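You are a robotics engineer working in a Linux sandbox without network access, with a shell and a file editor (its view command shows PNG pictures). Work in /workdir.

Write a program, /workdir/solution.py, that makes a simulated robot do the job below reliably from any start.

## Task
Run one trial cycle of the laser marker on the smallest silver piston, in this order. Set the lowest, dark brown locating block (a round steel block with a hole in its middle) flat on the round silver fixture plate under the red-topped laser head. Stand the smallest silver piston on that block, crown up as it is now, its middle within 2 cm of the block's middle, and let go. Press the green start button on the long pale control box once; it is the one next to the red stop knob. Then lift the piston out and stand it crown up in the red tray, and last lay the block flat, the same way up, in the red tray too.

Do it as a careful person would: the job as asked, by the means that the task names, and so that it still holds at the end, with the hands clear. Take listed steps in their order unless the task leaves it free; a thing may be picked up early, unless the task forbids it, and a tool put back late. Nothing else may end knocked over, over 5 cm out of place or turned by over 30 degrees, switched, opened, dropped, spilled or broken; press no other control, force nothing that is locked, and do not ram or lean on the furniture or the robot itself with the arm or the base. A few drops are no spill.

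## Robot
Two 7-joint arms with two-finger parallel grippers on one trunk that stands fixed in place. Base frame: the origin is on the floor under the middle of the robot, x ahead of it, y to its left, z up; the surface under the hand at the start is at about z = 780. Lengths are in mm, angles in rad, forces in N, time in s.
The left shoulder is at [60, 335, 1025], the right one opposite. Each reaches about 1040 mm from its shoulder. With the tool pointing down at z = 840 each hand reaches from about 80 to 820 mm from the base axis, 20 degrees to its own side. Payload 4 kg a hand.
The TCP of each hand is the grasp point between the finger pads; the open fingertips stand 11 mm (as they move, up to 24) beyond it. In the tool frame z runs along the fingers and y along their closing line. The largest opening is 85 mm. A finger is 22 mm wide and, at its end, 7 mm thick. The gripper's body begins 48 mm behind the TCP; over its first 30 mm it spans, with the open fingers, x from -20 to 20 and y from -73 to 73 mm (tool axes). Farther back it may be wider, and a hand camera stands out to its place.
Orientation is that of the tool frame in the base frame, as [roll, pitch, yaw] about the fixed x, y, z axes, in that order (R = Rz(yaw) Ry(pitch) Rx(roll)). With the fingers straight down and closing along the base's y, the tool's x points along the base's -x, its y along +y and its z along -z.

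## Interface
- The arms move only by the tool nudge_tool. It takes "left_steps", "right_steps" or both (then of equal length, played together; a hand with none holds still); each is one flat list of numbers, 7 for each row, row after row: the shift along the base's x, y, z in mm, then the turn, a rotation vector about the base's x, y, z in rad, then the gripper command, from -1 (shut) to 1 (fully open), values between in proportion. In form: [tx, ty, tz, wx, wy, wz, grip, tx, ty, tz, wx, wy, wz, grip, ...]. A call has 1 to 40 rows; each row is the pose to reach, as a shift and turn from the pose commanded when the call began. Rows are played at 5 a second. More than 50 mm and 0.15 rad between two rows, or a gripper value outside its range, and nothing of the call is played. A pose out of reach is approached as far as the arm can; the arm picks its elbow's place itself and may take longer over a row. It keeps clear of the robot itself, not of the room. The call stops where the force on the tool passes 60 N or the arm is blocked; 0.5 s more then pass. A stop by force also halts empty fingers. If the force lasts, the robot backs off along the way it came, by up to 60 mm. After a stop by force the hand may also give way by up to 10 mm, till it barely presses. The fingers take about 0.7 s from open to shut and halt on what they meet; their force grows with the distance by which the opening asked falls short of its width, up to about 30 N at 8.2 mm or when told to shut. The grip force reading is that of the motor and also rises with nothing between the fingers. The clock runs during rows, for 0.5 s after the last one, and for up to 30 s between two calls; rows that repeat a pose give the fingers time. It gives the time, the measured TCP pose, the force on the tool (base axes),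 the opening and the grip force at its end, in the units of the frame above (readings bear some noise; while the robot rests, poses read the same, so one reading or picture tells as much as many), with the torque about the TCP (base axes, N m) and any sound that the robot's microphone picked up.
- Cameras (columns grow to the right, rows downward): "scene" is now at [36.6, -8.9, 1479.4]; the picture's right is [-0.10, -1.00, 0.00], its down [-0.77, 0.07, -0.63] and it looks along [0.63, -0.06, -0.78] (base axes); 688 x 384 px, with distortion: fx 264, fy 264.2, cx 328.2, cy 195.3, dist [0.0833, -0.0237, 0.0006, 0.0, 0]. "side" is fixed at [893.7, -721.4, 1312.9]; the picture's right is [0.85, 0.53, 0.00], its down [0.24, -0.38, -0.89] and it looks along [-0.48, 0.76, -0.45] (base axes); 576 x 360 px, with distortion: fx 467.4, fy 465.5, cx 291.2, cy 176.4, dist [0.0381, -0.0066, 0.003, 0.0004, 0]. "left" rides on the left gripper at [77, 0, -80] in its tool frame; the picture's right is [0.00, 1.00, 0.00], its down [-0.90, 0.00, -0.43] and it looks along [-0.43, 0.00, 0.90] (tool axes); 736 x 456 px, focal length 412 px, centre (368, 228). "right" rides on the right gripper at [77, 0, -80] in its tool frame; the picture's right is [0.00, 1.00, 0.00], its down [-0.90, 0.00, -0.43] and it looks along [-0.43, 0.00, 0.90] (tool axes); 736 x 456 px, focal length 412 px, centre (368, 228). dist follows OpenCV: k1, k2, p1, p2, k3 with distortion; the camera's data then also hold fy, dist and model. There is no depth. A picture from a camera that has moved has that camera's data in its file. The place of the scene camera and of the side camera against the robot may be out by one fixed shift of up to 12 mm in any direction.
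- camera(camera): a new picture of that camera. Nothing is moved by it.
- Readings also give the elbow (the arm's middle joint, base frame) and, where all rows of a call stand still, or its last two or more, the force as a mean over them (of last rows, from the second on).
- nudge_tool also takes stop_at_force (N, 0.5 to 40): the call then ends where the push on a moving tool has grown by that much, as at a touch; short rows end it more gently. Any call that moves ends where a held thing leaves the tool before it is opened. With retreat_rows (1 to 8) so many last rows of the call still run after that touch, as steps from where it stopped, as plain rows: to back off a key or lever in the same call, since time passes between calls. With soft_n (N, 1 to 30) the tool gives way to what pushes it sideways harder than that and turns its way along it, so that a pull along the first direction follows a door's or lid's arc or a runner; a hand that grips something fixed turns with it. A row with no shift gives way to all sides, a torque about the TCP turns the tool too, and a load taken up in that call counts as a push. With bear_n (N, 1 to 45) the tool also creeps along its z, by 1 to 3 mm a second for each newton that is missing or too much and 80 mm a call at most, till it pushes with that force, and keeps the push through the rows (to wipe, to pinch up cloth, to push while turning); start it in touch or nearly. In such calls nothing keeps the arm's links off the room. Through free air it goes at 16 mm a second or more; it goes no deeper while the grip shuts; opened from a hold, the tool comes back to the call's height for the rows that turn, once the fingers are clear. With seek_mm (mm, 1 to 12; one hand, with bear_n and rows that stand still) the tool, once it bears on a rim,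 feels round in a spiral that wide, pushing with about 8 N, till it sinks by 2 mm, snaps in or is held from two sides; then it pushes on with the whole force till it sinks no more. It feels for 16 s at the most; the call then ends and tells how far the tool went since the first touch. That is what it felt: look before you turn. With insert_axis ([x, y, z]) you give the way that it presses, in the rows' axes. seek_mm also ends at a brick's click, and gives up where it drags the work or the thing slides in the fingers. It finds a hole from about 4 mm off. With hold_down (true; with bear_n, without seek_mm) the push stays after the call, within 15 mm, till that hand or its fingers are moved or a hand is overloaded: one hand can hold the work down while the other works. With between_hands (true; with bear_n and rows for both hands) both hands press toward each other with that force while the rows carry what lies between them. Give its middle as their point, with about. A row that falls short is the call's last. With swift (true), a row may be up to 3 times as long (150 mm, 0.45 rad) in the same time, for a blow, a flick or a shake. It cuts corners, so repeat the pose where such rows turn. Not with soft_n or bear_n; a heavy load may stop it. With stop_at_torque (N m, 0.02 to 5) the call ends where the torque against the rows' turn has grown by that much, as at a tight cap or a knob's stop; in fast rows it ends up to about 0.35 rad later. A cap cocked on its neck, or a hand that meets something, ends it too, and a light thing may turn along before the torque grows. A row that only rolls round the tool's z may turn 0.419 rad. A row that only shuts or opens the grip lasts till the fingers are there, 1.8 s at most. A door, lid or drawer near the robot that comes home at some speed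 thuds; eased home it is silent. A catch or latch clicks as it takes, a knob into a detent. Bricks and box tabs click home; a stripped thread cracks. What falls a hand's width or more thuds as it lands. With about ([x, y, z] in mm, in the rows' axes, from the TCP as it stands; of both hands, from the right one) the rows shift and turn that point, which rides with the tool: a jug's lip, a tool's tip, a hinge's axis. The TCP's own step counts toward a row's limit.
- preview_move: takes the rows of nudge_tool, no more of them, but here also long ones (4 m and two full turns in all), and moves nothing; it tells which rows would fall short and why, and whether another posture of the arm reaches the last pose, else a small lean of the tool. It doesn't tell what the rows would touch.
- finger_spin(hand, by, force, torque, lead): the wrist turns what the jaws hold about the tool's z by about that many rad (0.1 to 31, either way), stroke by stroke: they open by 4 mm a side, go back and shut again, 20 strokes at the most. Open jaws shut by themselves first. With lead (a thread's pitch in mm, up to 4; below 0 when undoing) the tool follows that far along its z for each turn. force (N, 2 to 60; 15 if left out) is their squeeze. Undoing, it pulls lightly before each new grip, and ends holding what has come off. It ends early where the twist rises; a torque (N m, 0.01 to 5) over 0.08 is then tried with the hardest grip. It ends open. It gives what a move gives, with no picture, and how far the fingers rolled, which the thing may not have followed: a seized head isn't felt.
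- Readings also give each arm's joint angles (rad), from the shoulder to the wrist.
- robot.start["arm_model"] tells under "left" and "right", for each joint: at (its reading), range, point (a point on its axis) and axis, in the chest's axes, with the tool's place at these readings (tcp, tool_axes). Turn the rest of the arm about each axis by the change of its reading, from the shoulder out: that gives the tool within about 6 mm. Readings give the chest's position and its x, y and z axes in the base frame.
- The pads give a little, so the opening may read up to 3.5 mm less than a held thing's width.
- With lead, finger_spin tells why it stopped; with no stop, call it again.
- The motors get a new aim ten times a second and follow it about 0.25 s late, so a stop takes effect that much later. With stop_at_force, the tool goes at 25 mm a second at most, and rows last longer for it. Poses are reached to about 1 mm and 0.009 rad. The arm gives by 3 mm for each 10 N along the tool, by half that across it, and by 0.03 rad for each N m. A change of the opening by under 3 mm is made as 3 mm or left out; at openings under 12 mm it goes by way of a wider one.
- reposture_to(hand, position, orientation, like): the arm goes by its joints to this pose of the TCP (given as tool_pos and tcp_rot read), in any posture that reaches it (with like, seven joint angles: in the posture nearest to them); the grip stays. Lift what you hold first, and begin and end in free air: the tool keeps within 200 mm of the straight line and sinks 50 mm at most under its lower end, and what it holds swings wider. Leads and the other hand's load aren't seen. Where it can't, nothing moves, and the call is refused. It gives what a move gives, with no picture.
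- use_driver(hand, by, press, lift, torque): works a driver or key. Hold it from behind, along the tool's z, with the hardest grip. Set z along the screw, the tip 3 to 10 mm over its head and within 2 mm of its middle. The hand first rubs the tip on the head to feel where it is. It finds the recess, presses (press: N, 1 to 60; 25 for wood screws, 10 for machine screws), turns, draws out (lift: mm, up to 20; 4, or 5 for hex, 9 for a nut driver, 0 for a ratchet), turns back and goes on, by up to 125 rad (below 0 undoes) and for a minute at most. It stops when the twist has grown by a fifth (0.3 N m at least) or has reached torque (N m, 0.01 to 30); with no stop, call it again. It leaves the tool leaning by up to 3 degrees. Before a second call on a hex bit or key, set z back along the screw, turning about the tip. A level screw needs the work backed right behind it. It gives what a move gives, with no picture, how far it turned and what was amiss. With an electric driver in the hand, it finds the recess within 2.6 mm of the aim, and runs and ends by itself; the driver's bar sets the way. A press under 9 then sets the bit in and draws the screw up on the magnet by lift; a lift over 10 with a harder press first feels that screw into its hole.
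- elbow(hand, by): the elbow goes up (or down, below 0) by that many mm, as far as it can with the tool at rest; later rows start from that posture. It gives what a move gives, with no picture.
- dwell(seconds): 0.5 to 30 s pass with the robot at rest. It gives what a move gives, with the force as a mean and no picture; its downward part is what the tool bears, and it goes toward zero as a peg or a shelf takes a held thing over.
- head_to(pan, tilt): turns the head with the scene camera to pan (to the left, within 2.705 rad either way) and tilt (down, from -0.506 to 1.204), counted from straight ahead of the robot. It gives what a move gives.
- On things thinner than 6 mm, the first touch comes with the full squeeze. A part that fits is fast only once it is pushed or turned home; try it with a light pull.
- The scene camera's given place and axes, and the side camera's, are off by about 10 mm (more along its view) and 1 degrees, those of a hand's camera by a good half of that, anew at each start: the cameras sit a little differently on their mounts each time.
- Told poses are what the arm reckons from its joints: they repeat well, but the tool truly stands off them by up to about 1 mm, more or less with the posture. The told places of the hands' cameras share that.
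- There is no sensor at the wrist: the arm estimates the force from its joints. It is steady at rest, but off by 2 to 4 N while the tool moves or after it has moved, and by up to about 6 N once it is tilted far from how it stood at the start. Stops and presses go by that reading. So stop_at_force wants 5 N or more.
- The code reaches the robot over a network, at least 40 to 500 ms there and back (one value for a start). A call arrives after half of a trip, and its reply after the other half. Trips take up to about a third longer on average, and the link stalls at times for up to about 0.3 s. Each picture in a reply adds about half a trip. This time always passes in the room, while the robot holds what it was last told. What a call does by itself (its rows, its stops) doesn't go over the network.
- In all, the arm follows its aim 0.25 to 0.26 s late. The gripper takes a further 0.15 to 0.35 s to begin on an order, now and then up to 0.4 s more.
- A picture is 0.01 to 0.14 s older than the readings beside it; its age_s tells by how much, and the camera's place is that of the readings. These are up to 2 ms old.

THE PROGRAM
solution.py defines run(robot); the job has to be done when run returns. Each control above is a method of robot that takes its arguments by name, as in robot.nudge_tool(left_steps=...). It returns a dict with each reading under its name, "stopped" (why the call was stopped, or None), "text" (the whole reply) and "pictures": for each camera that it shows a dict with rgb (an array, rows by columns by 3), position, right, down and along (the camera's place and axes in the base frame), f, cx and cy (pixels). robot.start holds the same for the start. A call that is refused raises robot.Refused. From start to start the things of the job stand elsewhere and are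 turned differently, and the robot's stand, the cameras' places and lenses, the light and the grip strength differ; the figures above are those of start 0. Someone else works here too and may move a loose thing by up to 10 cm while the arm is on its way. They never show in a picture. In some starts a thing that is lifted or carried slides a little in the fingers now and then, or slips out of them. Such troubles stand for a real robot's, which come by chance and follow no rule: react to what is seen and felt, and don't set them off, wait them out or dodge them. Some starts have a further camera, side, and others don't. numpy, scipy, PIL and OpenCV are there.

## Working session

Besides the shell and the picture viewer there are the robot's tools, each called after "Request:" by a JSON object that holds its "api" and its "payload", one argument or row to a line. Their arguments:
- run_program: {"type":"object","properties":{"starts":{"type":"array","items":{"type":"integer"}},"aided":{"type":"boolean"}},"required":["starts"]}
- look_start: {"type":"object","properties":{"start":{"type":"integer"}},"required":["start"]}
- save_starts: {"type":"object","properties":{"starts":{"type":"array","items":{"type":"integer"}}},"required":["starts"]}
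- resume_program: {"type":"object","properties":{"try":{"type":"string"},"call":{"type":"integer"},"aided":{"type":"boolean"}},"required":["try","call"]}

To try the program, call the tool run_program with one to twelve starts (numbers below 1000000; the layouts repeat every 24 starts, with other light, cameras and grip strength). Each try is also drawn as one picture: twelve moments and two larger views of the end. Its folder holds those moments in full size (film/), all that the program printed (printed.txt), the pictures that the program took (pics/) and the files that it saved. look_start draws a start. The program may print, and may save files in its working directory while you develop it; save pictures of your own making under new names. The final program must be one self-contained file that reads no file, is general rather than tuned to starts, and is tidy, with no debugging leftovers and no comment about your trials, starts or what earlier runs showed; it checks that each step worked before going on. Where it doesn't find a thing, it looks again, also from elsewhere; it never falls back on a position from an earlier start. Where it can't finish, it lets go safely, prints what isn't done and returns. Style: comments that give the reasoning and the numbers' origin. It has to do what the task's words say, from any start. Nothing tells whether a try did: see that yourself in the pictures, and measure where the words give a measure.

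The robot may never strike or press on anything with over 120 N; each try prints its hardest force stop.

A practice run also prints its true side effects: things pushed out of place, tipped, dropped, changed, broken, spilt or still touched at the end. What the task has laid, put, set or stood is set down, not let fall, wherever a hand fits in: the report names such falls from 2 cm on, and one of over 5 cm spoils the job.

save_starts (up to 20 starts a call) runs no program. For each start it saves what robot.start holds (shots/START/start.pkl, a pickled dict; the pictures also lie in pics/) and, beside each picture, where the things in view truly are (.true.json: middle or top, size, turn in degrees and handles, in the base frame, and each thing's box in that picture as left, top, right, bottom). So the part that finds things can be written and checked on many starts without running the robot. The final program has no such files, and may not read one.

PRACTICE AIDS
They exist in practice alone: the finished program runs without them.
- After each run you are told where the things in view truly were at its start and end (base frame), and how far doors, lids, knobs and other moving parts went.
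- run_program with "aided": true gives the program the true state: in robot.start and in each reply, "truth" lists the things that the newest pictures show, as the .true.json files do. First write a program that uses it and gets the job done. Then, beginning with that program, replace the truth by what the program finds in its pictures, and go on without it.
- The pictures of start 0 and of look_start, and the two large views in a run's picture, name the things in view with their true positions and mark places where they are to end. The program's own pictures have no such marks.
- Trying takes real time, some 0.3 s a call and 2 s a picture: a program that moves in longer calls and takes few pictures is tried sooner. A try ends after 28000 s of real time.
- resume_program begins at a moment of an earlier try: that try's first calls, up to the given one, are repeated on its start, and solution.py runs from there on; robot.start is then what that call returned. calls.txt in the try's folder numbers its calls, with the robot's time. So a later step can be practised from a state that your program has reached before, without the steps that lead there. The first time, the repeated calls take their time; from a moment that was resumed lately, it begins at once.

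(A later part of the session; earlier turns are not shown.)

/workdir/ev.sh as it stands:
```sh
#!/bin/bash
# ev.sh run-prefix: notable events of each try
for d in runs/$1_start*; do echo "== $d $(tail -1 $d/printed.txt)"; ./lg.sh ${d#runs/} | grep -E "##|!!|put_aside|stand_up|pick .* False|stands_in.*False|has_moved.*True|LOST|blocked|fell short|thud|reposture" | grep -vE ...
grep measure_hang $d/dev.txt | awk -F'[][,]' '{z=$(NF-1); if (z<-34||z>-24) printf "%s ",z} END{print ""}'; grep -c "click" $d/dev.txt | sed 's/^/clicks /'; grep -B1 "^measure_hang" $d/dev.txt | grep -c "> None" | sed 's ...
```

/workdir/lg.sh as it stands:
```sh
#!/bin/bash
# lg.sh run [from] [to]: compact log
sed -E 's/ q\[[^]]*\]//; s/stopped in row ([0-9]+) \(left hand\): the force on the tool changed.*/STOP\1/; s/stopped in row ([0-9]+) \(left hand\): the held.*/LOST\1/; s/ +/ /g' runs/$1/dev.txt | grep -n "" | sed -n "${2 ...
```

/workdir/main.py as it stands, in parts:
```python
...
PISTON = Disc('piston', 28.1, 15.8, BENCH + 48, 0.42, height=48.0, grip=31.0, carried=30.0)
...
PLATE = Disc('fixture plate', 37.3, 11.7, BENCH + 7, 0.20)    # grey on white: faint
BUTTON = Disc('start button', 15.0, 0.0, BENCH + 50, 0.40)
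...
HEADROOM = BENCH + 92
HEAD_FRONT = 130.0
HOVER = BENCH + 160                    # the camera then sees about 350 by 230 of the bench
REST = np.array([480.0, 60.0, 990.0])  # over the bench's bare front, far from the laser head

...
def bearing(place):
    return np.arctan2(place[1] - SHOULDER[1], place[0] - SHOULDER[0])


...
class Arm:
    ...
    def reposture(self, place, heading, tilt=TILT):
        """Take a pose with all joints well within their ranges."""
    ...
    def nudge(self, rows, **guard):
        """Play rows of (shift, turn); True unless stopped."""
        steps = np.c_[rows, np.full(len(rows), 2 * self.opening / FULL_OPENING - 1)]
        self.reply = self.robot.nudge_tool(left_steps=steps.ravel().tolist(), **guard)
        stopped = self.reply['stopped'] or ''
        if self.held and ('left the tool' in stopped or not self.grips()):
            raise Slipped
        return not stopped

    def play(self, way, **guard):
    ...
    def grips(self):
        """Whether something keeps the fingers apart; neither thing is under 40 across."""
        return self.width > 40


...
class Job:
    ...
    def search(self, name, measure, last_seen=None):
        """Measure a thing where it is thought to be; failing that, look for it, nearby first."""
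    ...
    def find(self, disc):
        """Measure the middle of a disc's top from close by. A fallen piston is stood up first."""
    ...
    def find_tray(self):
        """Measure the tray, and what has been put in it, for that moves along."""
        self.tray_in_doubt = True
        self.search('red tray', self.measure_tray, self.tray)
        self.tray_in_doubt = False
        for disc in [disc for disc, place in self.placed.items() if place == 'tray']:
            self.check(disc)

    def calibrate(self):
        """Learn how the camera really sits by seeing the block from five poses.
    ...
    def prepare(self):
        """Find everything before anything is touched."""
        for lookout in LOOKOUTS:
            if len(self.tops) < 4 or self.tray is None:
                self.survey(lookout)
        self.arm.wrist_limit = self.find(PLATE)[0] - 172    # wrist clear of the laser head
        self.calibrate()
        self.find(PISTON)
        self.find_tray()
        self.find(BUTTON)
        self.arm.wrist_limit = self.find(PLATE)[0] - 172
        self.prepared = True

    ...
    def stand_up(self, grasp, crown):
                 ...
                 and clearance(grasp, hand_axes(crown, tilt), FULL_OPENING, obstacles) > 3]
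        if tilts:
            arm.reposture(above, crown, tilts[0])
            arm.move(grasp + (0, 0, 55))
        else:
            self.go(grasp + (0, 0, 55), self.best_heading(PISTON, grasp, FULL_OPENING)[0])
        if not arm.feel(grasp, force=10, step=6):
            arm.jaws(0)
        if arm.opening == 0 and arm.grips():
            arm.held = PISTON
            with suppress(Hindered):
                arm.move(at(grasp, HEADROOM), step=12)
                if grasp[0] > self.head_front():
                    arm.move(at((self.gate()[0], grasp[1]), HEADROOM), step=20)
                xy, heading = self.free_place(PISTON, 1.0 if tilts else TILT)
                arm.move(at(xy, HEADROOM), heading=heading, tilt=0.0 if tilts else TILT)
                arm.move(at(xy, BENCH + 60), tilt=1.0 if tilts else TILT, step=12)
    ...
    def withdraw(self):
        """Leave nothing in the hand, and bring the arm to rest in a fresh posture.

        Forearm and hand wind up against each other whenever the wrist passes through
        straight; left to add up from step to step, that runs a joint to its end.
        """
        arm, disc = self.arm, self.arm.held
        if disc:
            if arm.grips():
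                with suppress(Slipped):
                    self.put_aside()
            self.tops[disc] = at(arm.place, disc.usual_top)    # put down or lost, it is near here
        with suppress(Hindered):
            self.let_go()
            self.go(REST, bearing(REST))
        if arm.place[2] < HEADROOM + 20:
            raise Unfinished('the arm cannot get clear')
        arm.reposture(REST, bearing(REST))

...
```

```bash
cd /workdir && ./ev.sh 013 | cut -c1-150 | head -90
```

```text
== runs/013_start46 The trial cycle is done.
84:## moved block [366.8, 177.7, 825.0]
85:## moved piston [310.6, 90.7, 827.2]
98:## moved late block [461.0, 270.9, 812.4]
102:pick ['block'] -> False 
186:## moved late piston [214.3, 122.2, 826.8]
190:pick ['piston'] -> False 
320:## moved tray [367.8, -230.3, 0.5]
378:tray_has_moved -> True 
379:!! transfer ['piston', 'tray'] Hindered 
381:put_aside [] -> None 
493:## moved tray [341.2, -130.3, 0.5]
531:tray_has_moved -> True 
532:!! transfer ['block', 'tray'] Hindered 
551:put_aside [] -> None 

clicks 1
unseen 0
== runs/013_start47 The trial cycle is done.
76:## moved block [307.7, 200.2, 802.0]
77:## moved piston [401.6, 229.3, 825.8]
90:## moved late block [271.5, 252.9, 812.0]
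94:pick ['block'] -> False 
214:## moved late piston [456.4, 237.5, 826.4]
218:pick ['piston'] -> False 
343:## moved tray [412.0, -120.2, 2.1]
375:!! transfer ['piston', 'tray'] Hindered 
377:put_aside [] -> None 
435:tray_has_moved -> True 
436:!! transfer ['piston', 'tray'] Hindered 
459:put_aside [] -> None 
573:## moved tray [319.8, -32.8, 2.1]
590:!! play Slipped 
591:!! transfer ['block', 'tray'] Slipped 
592:!! play Slipped 
593:!! put_aside [] Slipped 
656:tray_has_moved -> True 
657:!! transfer ['block', 'tray'] Hindered 
680:put_aside [] -> None 
723:!! play Slipped 
724:!! transfer ['block', 'tray'] Slipped 
749:!! play Slipped 
750:!! transfer ['block', 'tray'] Slipped 
 -37.7  -48.3  -48.6  -48.2  -47.9  -35.7 
clicks 1
unseen 0
== runs/013_start48 The trial cycle is done.
77:## moved block [426.5, 116.8, 811.8]
78:## moved piston [442.4, 216.8, 824.8]
91:## moved late block [309.8, 170.1, 811.9]
95:pick ['block'] -> False 
220:## moved late piston [511.7, 149.9, 824.9]
224:pick ['piston'] -> False 
254:!! transfer ['piston', 'fixture'] Hindered 
256:put_aside [] -> None 
372:## moved tray [393.7, -334.5, 3.1]
428:!! transfer ['piston', 'tray'] Hindered 
430:put_aside [] -> None 
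457:!! play Slipped 
458:!! transfer ['piston', 'tray'] Slipped 
492:tray_has_moved -> True 
493:!! transfer ['piston', 'tray'] Hindered 
495:put_aside [] -> None 
594:## moved tray [396.0, -295.5, 3.1]
637:tray_has_moved -> True 
638:!! transfer ['block', 'tray'] Hindered 
640:put_aside [] -> None 
 -54.8  -41.1 
clicks 1
unseen 0
```

```bash
cd /workdir && ./lg.sh 013_start47 583 612; grep -n "Slipped" -B1 runs/013_start47/dev.txt | cut -c1-250; sed -n '330,345p' runs/013_start47/calls.txt
```

```text
583:jaws [0] -> None @[745.5, 306.2, 817.1] h0.01 t385.7 w71.5 F[0.7, 3.1, 0.6] 
584:pick ['block'] -> True 
585:play -> True @[745.8, 305.9, 868.0] h0.01 t388.1 w71.5 F[0.3, 2.0, -10.2] 
586:look [] -> V pic104
587:spot ['V', 'block', 874.0] {'near': [745.8, 305.9, 874.0]} -> [745.9, 305.9, 873.5] 
588:measure_hang [] -> V [0.1, 0.0, -28.5]
589:tray_has_moved -> False 
590:!! play Slipped 
591:!! transfer ['block', 'tray'] Slipped 
592:!! play Slipped 
593:!! put_aside [] Slipped 
594:jaws [85.0] -> None @[658.8, 306.3, 807.7] h0.01 t399.9 w85.3 F[-0.2, 1.5, -0.1] 
595:play -> True @[659.2, 306.5, 871.2] h0.00 t401.8 w85.3 F[1.2, 3.3, -0.2] 
596:play -> True @[659.1, 306.6, 869.7] h0.01 t402.6 w85.3 F[0.3, 2.4, 0.4] 
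597:play -> True @[613.9, 306.0, 870.0] h0.01 t403.9 w85.3 F[1.0, 1.8, 0.1] 
598:play -> True @[614.2, 306.8, 896.4] h0.00 t404.9 w85.3 F[1.1, 2.8, -2.5] 
599:play -> True @[479.3, 59.2, 990.4] h-0.58 t407.7 w85.3 F[-1.1, 1.1, 1.1] 
600:reposture [[480.0, 60.0, 990.0], -0.58] -> None @[479.6, 59.6, 990.0] h-0.58 t408.7 w85.3 F[-1.2, 0.5, 1.0] 
601:withdraw [] -> None 
602:play -> True @[614.8, 307.2, 964.6] h-0.00 t411.3 w85.3 F[0.0, 1.1, -0.3] 
603:look [] -> V pic105
604:spot ['V', 'block', 814.0] -> [741.7, 300.0, 823.5] 
605:play -> True @[612.8, 300.1, 965.6] h-0.00 t412.5 w85.3 F[0.5, 2.3, -0.2] 
606:look [] -> V pic106
607:spot ['V', 'block', 814.0] -> [741.7, 299.8, 823.0] 
608:find ['block'] -> [741.7, 299.8, 823.0] 
609:play -> True @[614.4, 299.2, 939.5] h0.01 t413.6 w85.3 F[-0.3, 2.4, 0.0] 
610:play -> True @[614.3, 299.4, 872.7] h0.01 t414.9 w85.3 F[1.0, 2.8, -0.8] 
611:play -> True @[726.7, 300.1, 870.7] h0.01 t417.1 w85.3 F[-0.3, 2.3, 0.1] 
612:look [] -> V pic107
589-tray_has_moved   -> False 
590:!! play  Slipped 
591:!! transfer ['block', 'tray'] Slipped 
592:!! play  Slipped 
593:!! put_aside [] Slipped 
--
722-tray_has_moved   -> False 
723:!! play  Slipped 
724:!! transfer ['block', 'tray'] Slipped 
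--
748-route   -> [[398.2, 37.1], [306.1, -38.1]] 
749:!! play  Slipped 
750:!! transfer ['block', 'tray'] Slipped 
330 432.4 s camera
331 434.6 s nudge_tool
332 434.7 s camera
333 435.9 s nudge_tool
334 436.1 s camera
335 437.2 s nudge_tool
336 437.4 s camera
337 438.6 s nudge_tool
338 438.7 s camera
339 440.1 s nudge_tool
340 440.2 s camera
341 442.1 s nudge_tool
342 442.3 s camera
343 443.8 s nudge_tool
344 444.0 s camera
345 445.5 s nudge_tool
```

```bash
cd /workdir && python - <<'E'
s=open('main.py').read()
def rep(a,b):
    global s
    assert s.count(a)==1,(s.count(a),a)
    s=s.replace(a,b)
rep('''        stopped = self.reply['stopped'] or ''
        if self.held and ('left the tool' in stopped or not self.grips()):
            raise Slipped
        return not stopped
''','''        if self.held and not self.grips():
            raise Slipped
        return not self.reply['stopped']
''')
rep('''        """Whether something keeps the fingers apart; neither thing is under 40 across."""
        return self.width > 40
''','''        """Whether something keeps the shut fingers apart; neither thing is under 40 across."""
        return (self.opening == 0 and self.width > 40
                and 'left the tool' not in (self.reply['stopped'] or ''))
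''')
rep("if arm.opening == 0 and arm.grips():","if arm.grips():")
open('main.py','w').write(s)
E
grep -h "left the tool" runs/*/dev.txt | head -3 | cut -c1-400; sed -n 880,1125p main.py
```

```text
                too_near = sum(np.clip(60 - distance(points), 0, 60).mean() for distance, _ in obstacles)
                total += apart(a, b) * (1 + 0.1 * too_near)
            return total

        return min(bends, key=cost), goal

    def set_down(self, foot, opening=FULL_OPENING):
        """Lower the held thing until it is borne, and let go if that is at the expected level."""
        arm, disc = self.arm, self.arm.held
        goal = foot - self.hang
        arm.move(at(goal, arm.place[2]), step=15)
        # Forces read up to 4 wrong in motion; the piston tips only under far more than 8.
        touched = arm.feel(goal + (0, 0, 8), force=8, step=6) or arm.feel(goal - (0, 0, 16), 7, 1.5)
        self.measure_hang()
        if not touched or abs(arm.place[2] + self.hang[2] - foot[2]) > 9:
            raise Hindered
        self.let_go(opening)
        self.tops[disc] = foot + (0, 0, disc.height)

    def let_go(self, opening=FULL_OPENING):
        """Open, and rise straight out of the way."""
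        arm = self.arm
        arm.held = None
        arm.jaws(opening)
        arm.move(at(arm.place, max(arm.place[2], HEADROOM - 2)), step=12)
        if opening < FULL_OPENING:
            arm.jaws(FULL_OPENING)

    def free_place(self, disc, tilt=TILT):
        """A place and heading on the bare front of the bench, roomy and near the hand."""
        obstacles, choices = self.obstacles(but=disc), []
        for back in (270, 330):
            for right in range(0, 500, 50):
                grasp = at(self.tops[PLATE][:2] - (back, right), BENCH + disc.grip)
                heading = np.clip(bearing(grasp), *self.arm.headings(grasp, tilt))
                hand_room = clearance(grasp, hand_axes(heading, tilt), FULL_OPENING, obstacles)
                choices.append((min(self.room(grasp, disc), 60) + 3 * min(hand_room, 25)
                                - 0.1 * apart(grasp, self.arm.place), heading, *grasp[:2]))
        _, heading, *xy = max(choices)
        return np.array(xy), heading

    def put_aside(self):
        """Lower the held thing onto the nearest clear spot, from where it can be taken up afresh."""
        arm, disc = self.arm, self.arm.held
        for _ in range(3):
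            if self.room(arm.place, disc) <= 0:
                with suppress(Hindered):
                    self.leave_fixture()
                    xy, heading = self.free_place(disc)
                    self.carry(xy, heading=heading)
        arm.feel(at(arm.place, BENCH + disc.grip - 10), force=7, step=2)

    def stand_up(self, grasp, crown):
        """Turn the fallen piston a quarter turn toward upright; upside down it needs two.

        It is gripped across its axis with the wrist on the side that is to come on top.
        Swinging the wrist over, as far as the bench allows, turns it by 63 to 86 degrees,
        and it settles by itself. Where there is no room for that grip, it is only fetched
        to a free place, and turned at the next look.
        """
        arm, obstacles = self.arm, self.obstacles(but=PISTON, hollow_tray=True)
        above = grasp + (0, 0, 110)
        crown = bearing(grasp) + np.clip(unwrapped(crown, grasp) - bearing(grasp), -2.9, 2.9)
        tilts = [tilt for tilt in (-0.5, -0.3, -0.1) if grasp[0] < self.gate()[0] + 30
                 and arm.at_ease(grasp, crown, tilt) and arm.at_ease(above, crown, tilt)
                 and clearance(grasp, hand_axes(crown, tilt), FULL_OPENING, obstacles) > 3]
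        if tilts:
            arm.reposture(above, crown, tilts[0])
            arm.move(grasp + (0, 0, 55))
        else:
            self.go(grasp + (0, 0, 55), self.best_heading(PISTON, grasp, FULL_OPENING)[0])
        if not arm.feel(grasp, force=10, step=6):
            arm.jaws(0)
        if arm.grips():
            arm.held = PISTON
            with suppress(Hindered):
                arm.move(at(grasp, HEADROOM), step=12)
                if grasp[0] > self.head_front():
                    arm.move(at((self.gate()[0], grasp[1]), HEADROOM), step=20)
                xy, heading = self.free_place(PISTON, 1.0 if tilts else TILT)
                arm.move(at(xy, HEADROOM), heading=heading, tilt=0.0 if tilts else TILT)
                arm.move(at(xy, BENCH + 60), tilt=1.0 if tilts else TILT, step=12)
            arm.feel(at(arm.place, BENCH + 20), force=7, step=2)
        self.tops[PISTON] = at(arm.place, PISTON.usual_top)
        self.let_go()
        if tilts:
            arm.move(at(arm.place, HOVER))
            arm.reposture(*self.stand_off(self.tops[PISTON], HOVER, 30))

    def gate(self):
        """Straight before the plate: from here on the way in is free of the other pistons."""
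        return self.tops[PLATE][:2] - (200, 0)

    def leave_fixture(self):
        if self.arm.place[0] > self.head_front():
            self.carry(np.array([self.gate()[0], self.arm.place[1]]))

    def seat(self, disc):
        """Where the disc's foot belongs in the fixture."""
        return at(self.tops[PLATE], PLATE.usual_top) if disc is BLOCK else self.tops[BLOCK]

    def bring_to_fixture(self, disc):
        seat = self.seat(disc)
        if self.arm.place[0] < self.gate()[0]:
            self.carry(*self.route(self.gate()), heading=0.0)
        view = self.carry(seat[:2] - (90, 0), heading=0.0)
        if disc is PISTON:    # from here the block shows beyond it
            block = spot(view, BLOCK, seat[2], near=seat)
            if block is None or apart(block, seat) > 8:
                del self.placed[BLOCK]
                raise Hindered
        self.carry(seat[:2])
        self.set_down(seat)

    def tray_slot(self, disc, opening):
        """Foot place and heading in the tray: the piston at the far end, the block where there is room."""
        along = direction(self.tray[2])
        if along @ (self.tray[:2] - self.gate()) < 0:
            along = -along
        other = [self.tops[d] for d in (BLOCK, PISTON) if d is not disc and d in self.tops]
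        choices = []
        for shift in np.arange(-55, 56, 5):
            foot = at(self.tray[:2] + shift * along, TRAY_FLOOR)
            heading, mark = self.best_heading(disc, foot + (0, 0, disc.grip), opening)
            room = min([apart(foot, top) - BLOCK.radius - PISTON.radius for top in other] + [25])
            preferred = 55 if disc is PISTON else -45
            choices.append((mark + room - 0.15 * abs(shift - preferred), heading, *foot))
        _, heading, *foot = max(choices)
        return np.array(foot), heading

    def bring_to_tray(self, disc):
        opening = min(2 * disc.radius + 10, FULL_OPENING)
        self.leave_fixture()
        foot, heading = self.tray_slot(disc, opening)
        self.carry(*self.route(foot[:2]), heading=heading)
        self.tray_in_doubt = True    # whether or not setting down works, it may shift something
        self.set_down(foot, opening)

    def stands_in(self, disc, place):
        """Whether the disc was last seen upright at the level and place where it belongs."""
        foot = self.tops[disc] - (0, 0, disc.height)
        if place == 'fixture':    # half of the 20 that the task allows
            return apart(foot, self.seat(disc)) < 10 and abs(foot[2] - self.seat(disc)[2]) < 7
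        return tray_gap(foot[:2], self.tray) < -disc.radius and abs(foot[2] - TRAY_FLOOR) < 7

    def transfer(self, disc, place):
        """One try at taking a disc to the fixture or the tray, checked by a look afterwards."""
        self.find(disc)
        if not self.pick(disc):
            if place == 'tray' and self.stands_in(disc, place):    # in a corner, out of reach
                self.placed[disc] = place
        elif place == 'fixture':
            self.bring_to_fixture(disc)
            self.placed[disc] = place
            self.check(disc)
        else:
            self.bring_to_tray(disc)
            self.placed[disc] = place
            self.find_tray()

    def check(self, disc):
        """Look whether a disc stands where it was set down; if not, its step is open again."""
        place = self.placed.pop(disc)
        self.find(disc)
        if self.stands_in(disc, place):
            self.placed[disc] = place

    def press_start(self):
        """Press with the shut fingertips, on and on without lifting until the button clicks."""
        arm = self.arm
        top = self.find(BUTTON)
        arm.jaws(0)
        # The lowest edge of the shut, leaning fingertips is 5 ahead of the grasp point and 26 below.
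        touch = at(top[:2] - 5 * direction(arm.heading), top[2] + 26)
        arm.move(touch + (0, 0, 12), step=15)
        # Hand and arm give about 1 for each newton, so each push adds little force.
        for depth in (23, 5, 5, 5, 5, 5, 5, 5):
            free = arm.play(arm.way([arm.place - (0, 0, depth)], step=1.5))
            self.pressed = 'click' in str(arm.reply.get('heard'))
            if self.pressed or not free or arm.reply['left_wrist_force'][2] > 45:
                break
        if self.pressed:    # it clicks part way; take it to the end of its travel
            arm.play(arm.way([arm.place - (0, 0, 5)], step=1.5))
        arm.move(at(touch, HOVER), step=15)
        arm.jaws(FULL_OPENING)

    def open_steps(self):
        """The steps not yet done, in order, each as (words, action)."""
        def moves(place, *discs):
            return [(f'{disc.name} to the {place}', lambda disc=disc: self.transfer(disc, place))
                    for disc in discs if self.placed.get(disc) != place]

        steps = [] if self.prepared else [('find the things', self.prepare)]
        if self.tray_in_doubt:
            steps += [('check the tray', self.find_tray)]
        if not self.pressed:
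            steps += [*moves('fixture', BLOCK, PISTON), ('press start', self.press_start)]
        return steps + moves('tray', PISTON, BLOCK)

    def withdraw(self):
        """Leave nothing in the hand, and bring the arm to rest in a fresh posture.

        Forearm and hand wind up against each other whenever the wrist passes through
        straight; left to add up from step to step, that runs a joint to its end.
        """
        arm, disc = self.arm, self.arm.held
        if disc:
            if arm.grips():
                with suppress(Slipped):
                    self.put_aside()
            self.tops[disc] = at(arm.place, disc.usual_top)    # put down or lost, it is near here
        with suppress(Hindered):
            self.let_go()
            self.go(REST, bearing(REST))
        if arm.place[2] < HEADROOM + 20:
            raise Unfinished('the arm cannot get clear')
        arm.reposture(REST, bearing(REST))

    def work(self):
        park_right_arm(self.robot)
        self.arm.reposture(LOOKOUTS[0][:3], LOOKOUTS[0][3])
        for _ in range(40):    # six steps, and room to repeat each
            if not self.open_steps():
                return
            try:
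                with suppress(Slipped, Hindered, self.robot.Refused):    # the step then stays open
                    self.open_steps()[0][1]()
            finally:
                self.withdraw()
        raise Unfinished('too many tries')


def run(robot):
    job = Job(robot)
    try:
        job.work()
    except (Unfinished, robot.Refused) as trouble:
        print('Stopped:', trouble)
    left = [words for words, _ in job.open_steps()]
    print('Not done: ' + ', '.join(left) if left else 'The trial cycle is done.')
```

```bash
cd /workdir && cat > t11.py <<'E'
import re,glob,sys,numpy as np
for d in sorted(glob.glob(sys.argv[1])):
    try: L=open(d+'/dev.txt').read().split('\n')
    except: continue
    out=[];t=0;pos=None;cur=None
    for i,l in enumerate(L):
        m=re.search(r'@(\[.*?\]) h\S+ t(\S+)',l)
        if m:
            p=np.array(eval(m.group(1))); t=float(m.group(2))
            if cur: cur['d']+=np.linalg.norm(p-pos)
            pos=p
            if cur and cur.get('slip'): out.append(f"{cur['n']}:SLIP t{t-cur['t']:.0f} d{cur['d']:.0f}"); cur=None
        m=re.match(r"pick \['(\w+)'\].*True",l)
        if m: cur=dict(n=m.group(1)[0],t=t,d=0,h=None)
        if cur:
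            if 'Slipped' in l: cur['slip']=1
            m=re.match(r'measure_hang.*, (\S+)\]',l)
            if m:
                h=float(m.group(1))
                if cur['h'] is not None and h<cur['h']-3: out.append(f"{cur['n']}:slide{cur['h']-h:.0f} t{t-cur['t']:.0f} d{cur['d']:.0f}")
                cur['h']=h
            if l.startswith(('set_down','put_aside')): out.append(f"{cur['n']}:ok({t-cur['t']:.0f})"); cur=None
    print(d[5:],' | '.join(out))
E
python t11.py 'runs/0[01]*'
```

```text
006_start3 b:ok(21) | p:SLIP t6 d176 | p:ok(15) | p:SLIP t9 d479
007_start3 p:SLIP t3 d54 | p:SLIP t5 d289 | p:SLIP t19 d1063 | p:ok(25) | b:ok(24)
008_start24 b:ok(24) | p:ok(20) | p:ok(27) | b:ok(27)
008_start25 b:ok(28) | p:ok(21) | p:ok(34) | b:SLIP t12 d406 | b:ok(22)
008_start26 b:ok(25) | p:ok(22) | p:ok(30) | b:ok(28)
008_start3 b:ok(22) | p:SLIP t6 d144 | p:slide24 t3 d71 | p:ok(26) | p:SLIP t7 d133 | p:ok(16) | p:SLIP t5 d60
009_start27 b:ok(32) | p:ok(22) | p:ok(38) | b:ok(31)
009_start28 b:ok(21) | p:ok(24) | p:ok(38) | b:ok(30)
009_start29 b:ok(23) | p:slide3 t25 d560 | p:ok(33) | p:slide6 t4 d57 | p:ok(18) | p:slide8 t13 d343 | p:ok(39) | b:ok(34)
009_start3 b:SLIP t25 d579 | b:ok(16) | p:ok(20) | p:ok(33) | b:ok(27)
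010_start30 b:ok(43) | p:slide15 t5 d141 | p:ok(11) | p:ok(30) | p:slide3 t54 d1067 | p:ok(61) | b:slide4 t32 d891 | b:ok(48)
010_start31 b:ok(34) | p:ok(22) | p:SLIP t12 d346 | p:ok(26) | b:SLIP t12 d403 | b:ok(21)
010_start32 b:ok(32) | p:ok(25) | p:slide3 t27 d741 | p:ok(38) | b:ok(32)
010_start33 b:SLIP t10 d221 | b:ok(26) | p:ok(28) | p:SLIP t7 d96 | p:slide4 t10 d323 | p:ok(34) | b:SLIP t6 d137 | b:SLIP t12 d472 | b:ok(24)
010_start34 b:ok(24) | p:slide24 t2 d38 | p:ok(7) | p:ok(23) | p:slide7 t2 d55 | p:ok(40) | b:slide7 t22 d651 | b:ok(36)
010_start35 b:ok(30) | p:ok(28) | p:ok(41) | b:ok(35)
010_start36 b:ok(30) | p:ok(24) | p:SLIP t20 d552 | p:slide3 t7 d197 | p:ok(28) | b:ok(36)
010_start37 b:ok(25) | p:ok(34) | p:ok(49) | b:ok(40)
011_start34 b:ok(24) | p:ok(24) | p:SLIP t5 d53 | p:slide29 t6 d211 | p:ok(8) | p:slide5 t4 d114 | p:slide26 t5 d155 | p:ok(7) | p:slide7 t3 d101 | p:ok(25) | b:SLIP t9 d213 | b:ok(24)
011_start38 b:ok(30) | p:ok(26) | p:ok(41) | b:ok(38)
011_start39 b:ok(31) | p:ok(22) | p:slide12 t8 d220 | p:ok(10) | p:slide8 t23 d678 | p:ok(34) | b:ok(32)
011_start40 b:ok(27) | p:slide5 t3 d82 | p:ok(20) | p:ok(35) | b:ok(30)
011_start41 b:ok(21) | p:ok(3) | p:ok(23) | p:slide6 t20 d675 | p:ok(32) | b:ok(29)
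011_start42 b:slide7 t19 d513 | b:ok(23) | p:ok(26) | p:ok(39) | b:ok(32)
012_start43 b:ok(30) | p:ok(21) | p:ok(34) | p:ok(24) | b:ok(22) | b:ok(23)
012_start44 b:ok(31) | p:ok(25) | p:ok(38) | p:ok(28) | b:ok(27) | b:ok(20)
012_start45 b:ok(25) | p:ok(26) | p:ok(42) | p:ok(38) | b:ok(19) | b:ok(38) | b:ok(35) | b:ok(23)
012_start46 b:ok(26) | p:ok(34) | p:ok(21) | p:ok(28) | b:ok(30) | b:ok(46) | b:ok(45) | b:ok(49) | b:ok(46) | b:ok(50) | b:ok(45) | b:ok(44) | b:ok(46) | b:ok(47) | b:ok(45) | b:ok(45) | b:ok(45) | b:ok(45) | b:ok(44) | b:ok(49) | b:ok(49) | b:ok(46) | b:ok(48) | b:ok(46) | b:ok(47) | b:ok(49) | b:ok(47) | b:ok(46) | b:ok(47) | b:ok(48) | b:ok(45) | b:ok(47) | b:ok(48) | b:ok(47) | b:ok(46) | b:ok(49)
013_start46 b:ok(23) | p:ok(32) | p:ok(21) | p:ok(30) | b:ok(29) | b:ok(28)
013_start47 b:ok(31) | p:slide9 t10 d245 | p:ok(23) | p:ok(11) | p:ok(22) | p:slide5 t3 d112 | p:ok(26) | b:SLIP t14 d157 | b:ok(30) | b:SLIP t6 d155 | b:SLIP t4 d59 | b:ok(23)
013_start48 b:ok(32) | p:ok(3) | p:slide4 t4 d169 | p:ok(22) | p:slide15 t13 d360 | p:ok(16) | p:SLIP t6 d132 | p:ok(8) | p:ok(23) | b:ok(21) | b:ok(24)
```

```bash
cd /workdir && python - <<'E'
s=open('main.py').read()
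def rep(a,b):
    global s
    assert s.count(a)==1,(s.count(a),a)
    s=s.replace(a,b)
rep('''        arm.reposture(REST, bearing(REST))
''','''        with suppress(self.robot.Refused):    # the next step can also begin as the arm stands
            arm.reposture(REST, bearing(REST))
''')
rep('''        self.arm.wrist_limit = self.find(PLATE)[0] - 172    # wrist clear of the laser head
        self.calibrate()
        self.find(PISTON)
        self.find_tray()
        self.find(BUTTON)
        self.arm.wrist_limit = self.find(PLATE)[0] - 172
''','''        self.arm.wrist_limit = self.find(PLATE)[0] - WRIST_FRONT
        self.calibrate()
        self.find(PISTON)
        self.find_tray()
        self.find(BUTTON)
        self.arm.wrist_limit = self.find(PLATE)[0] - WRIST_FRONT    # again, now calibrated
''')
rep('''HEAD_FRONT = 130.0
''','''HEAD_FRONT = 130.0
WRIST_FRONT = 172.0                    # the wrist trails the grasp point by 182; 10 to spare
''')
open('main.py','w').write(s)
E
python -m pyflakes main.py 2>&1 | head; awk 'length>110' main.py | wc -l; grep -niE "start [0-9]|trial|earlier|debug|todo|run [0-9]" main.py; sed -n 50,66p main.py; cp main.py solution.py
```

```text
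python3.13: No module named pyflakes
0
1:"""One trial cycle of the laser marker: block on the plate, piston on the block,
1121:    print('Not done: ' + ', '.join(left) if left else 'The trial cycle is done.')
SHOULDER = np.array([60.0, 335.0, 1025.0])
WRIST = 309.5                          # from the grasp point back to the wrist's middle
FULL_OPENING = 85.0

# The lens hangs 269 over the plate and the leaning hand rises 185 over its grasp
# point. The head's housing reaches 65 toward the robot and the hand 45 ahead.
HEADROOM = BENCH + 92
HEAD_FRONT = 130.0
WRIST_FRONT = 172.0                    # the wrist trails the grasp point by 182; 10 to spare
HOVER = BENCH + 160                    # the camera then sees about 350 by 230 of the bench
REST = np.array([480.0, 60.0, 990.0])  # over the bench's bare front, far from the laser head

# Poses (x, y, z, heading) whose pictures overlap and cover the bench within reach.
LOOKOUTS = [(520, 310, 990, 0.0), (585, 310, 990, 0.0), (400, 470, 1010, -1.5),
            (410, 270, 1010, -1.6), (410, 60, 1020, -1.5), (420, -130, 1030, -1.3),
            (380, -260, 1010, -1.3)]
# Other angles on the same bench, for what glare or the fingers have hidden.
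```

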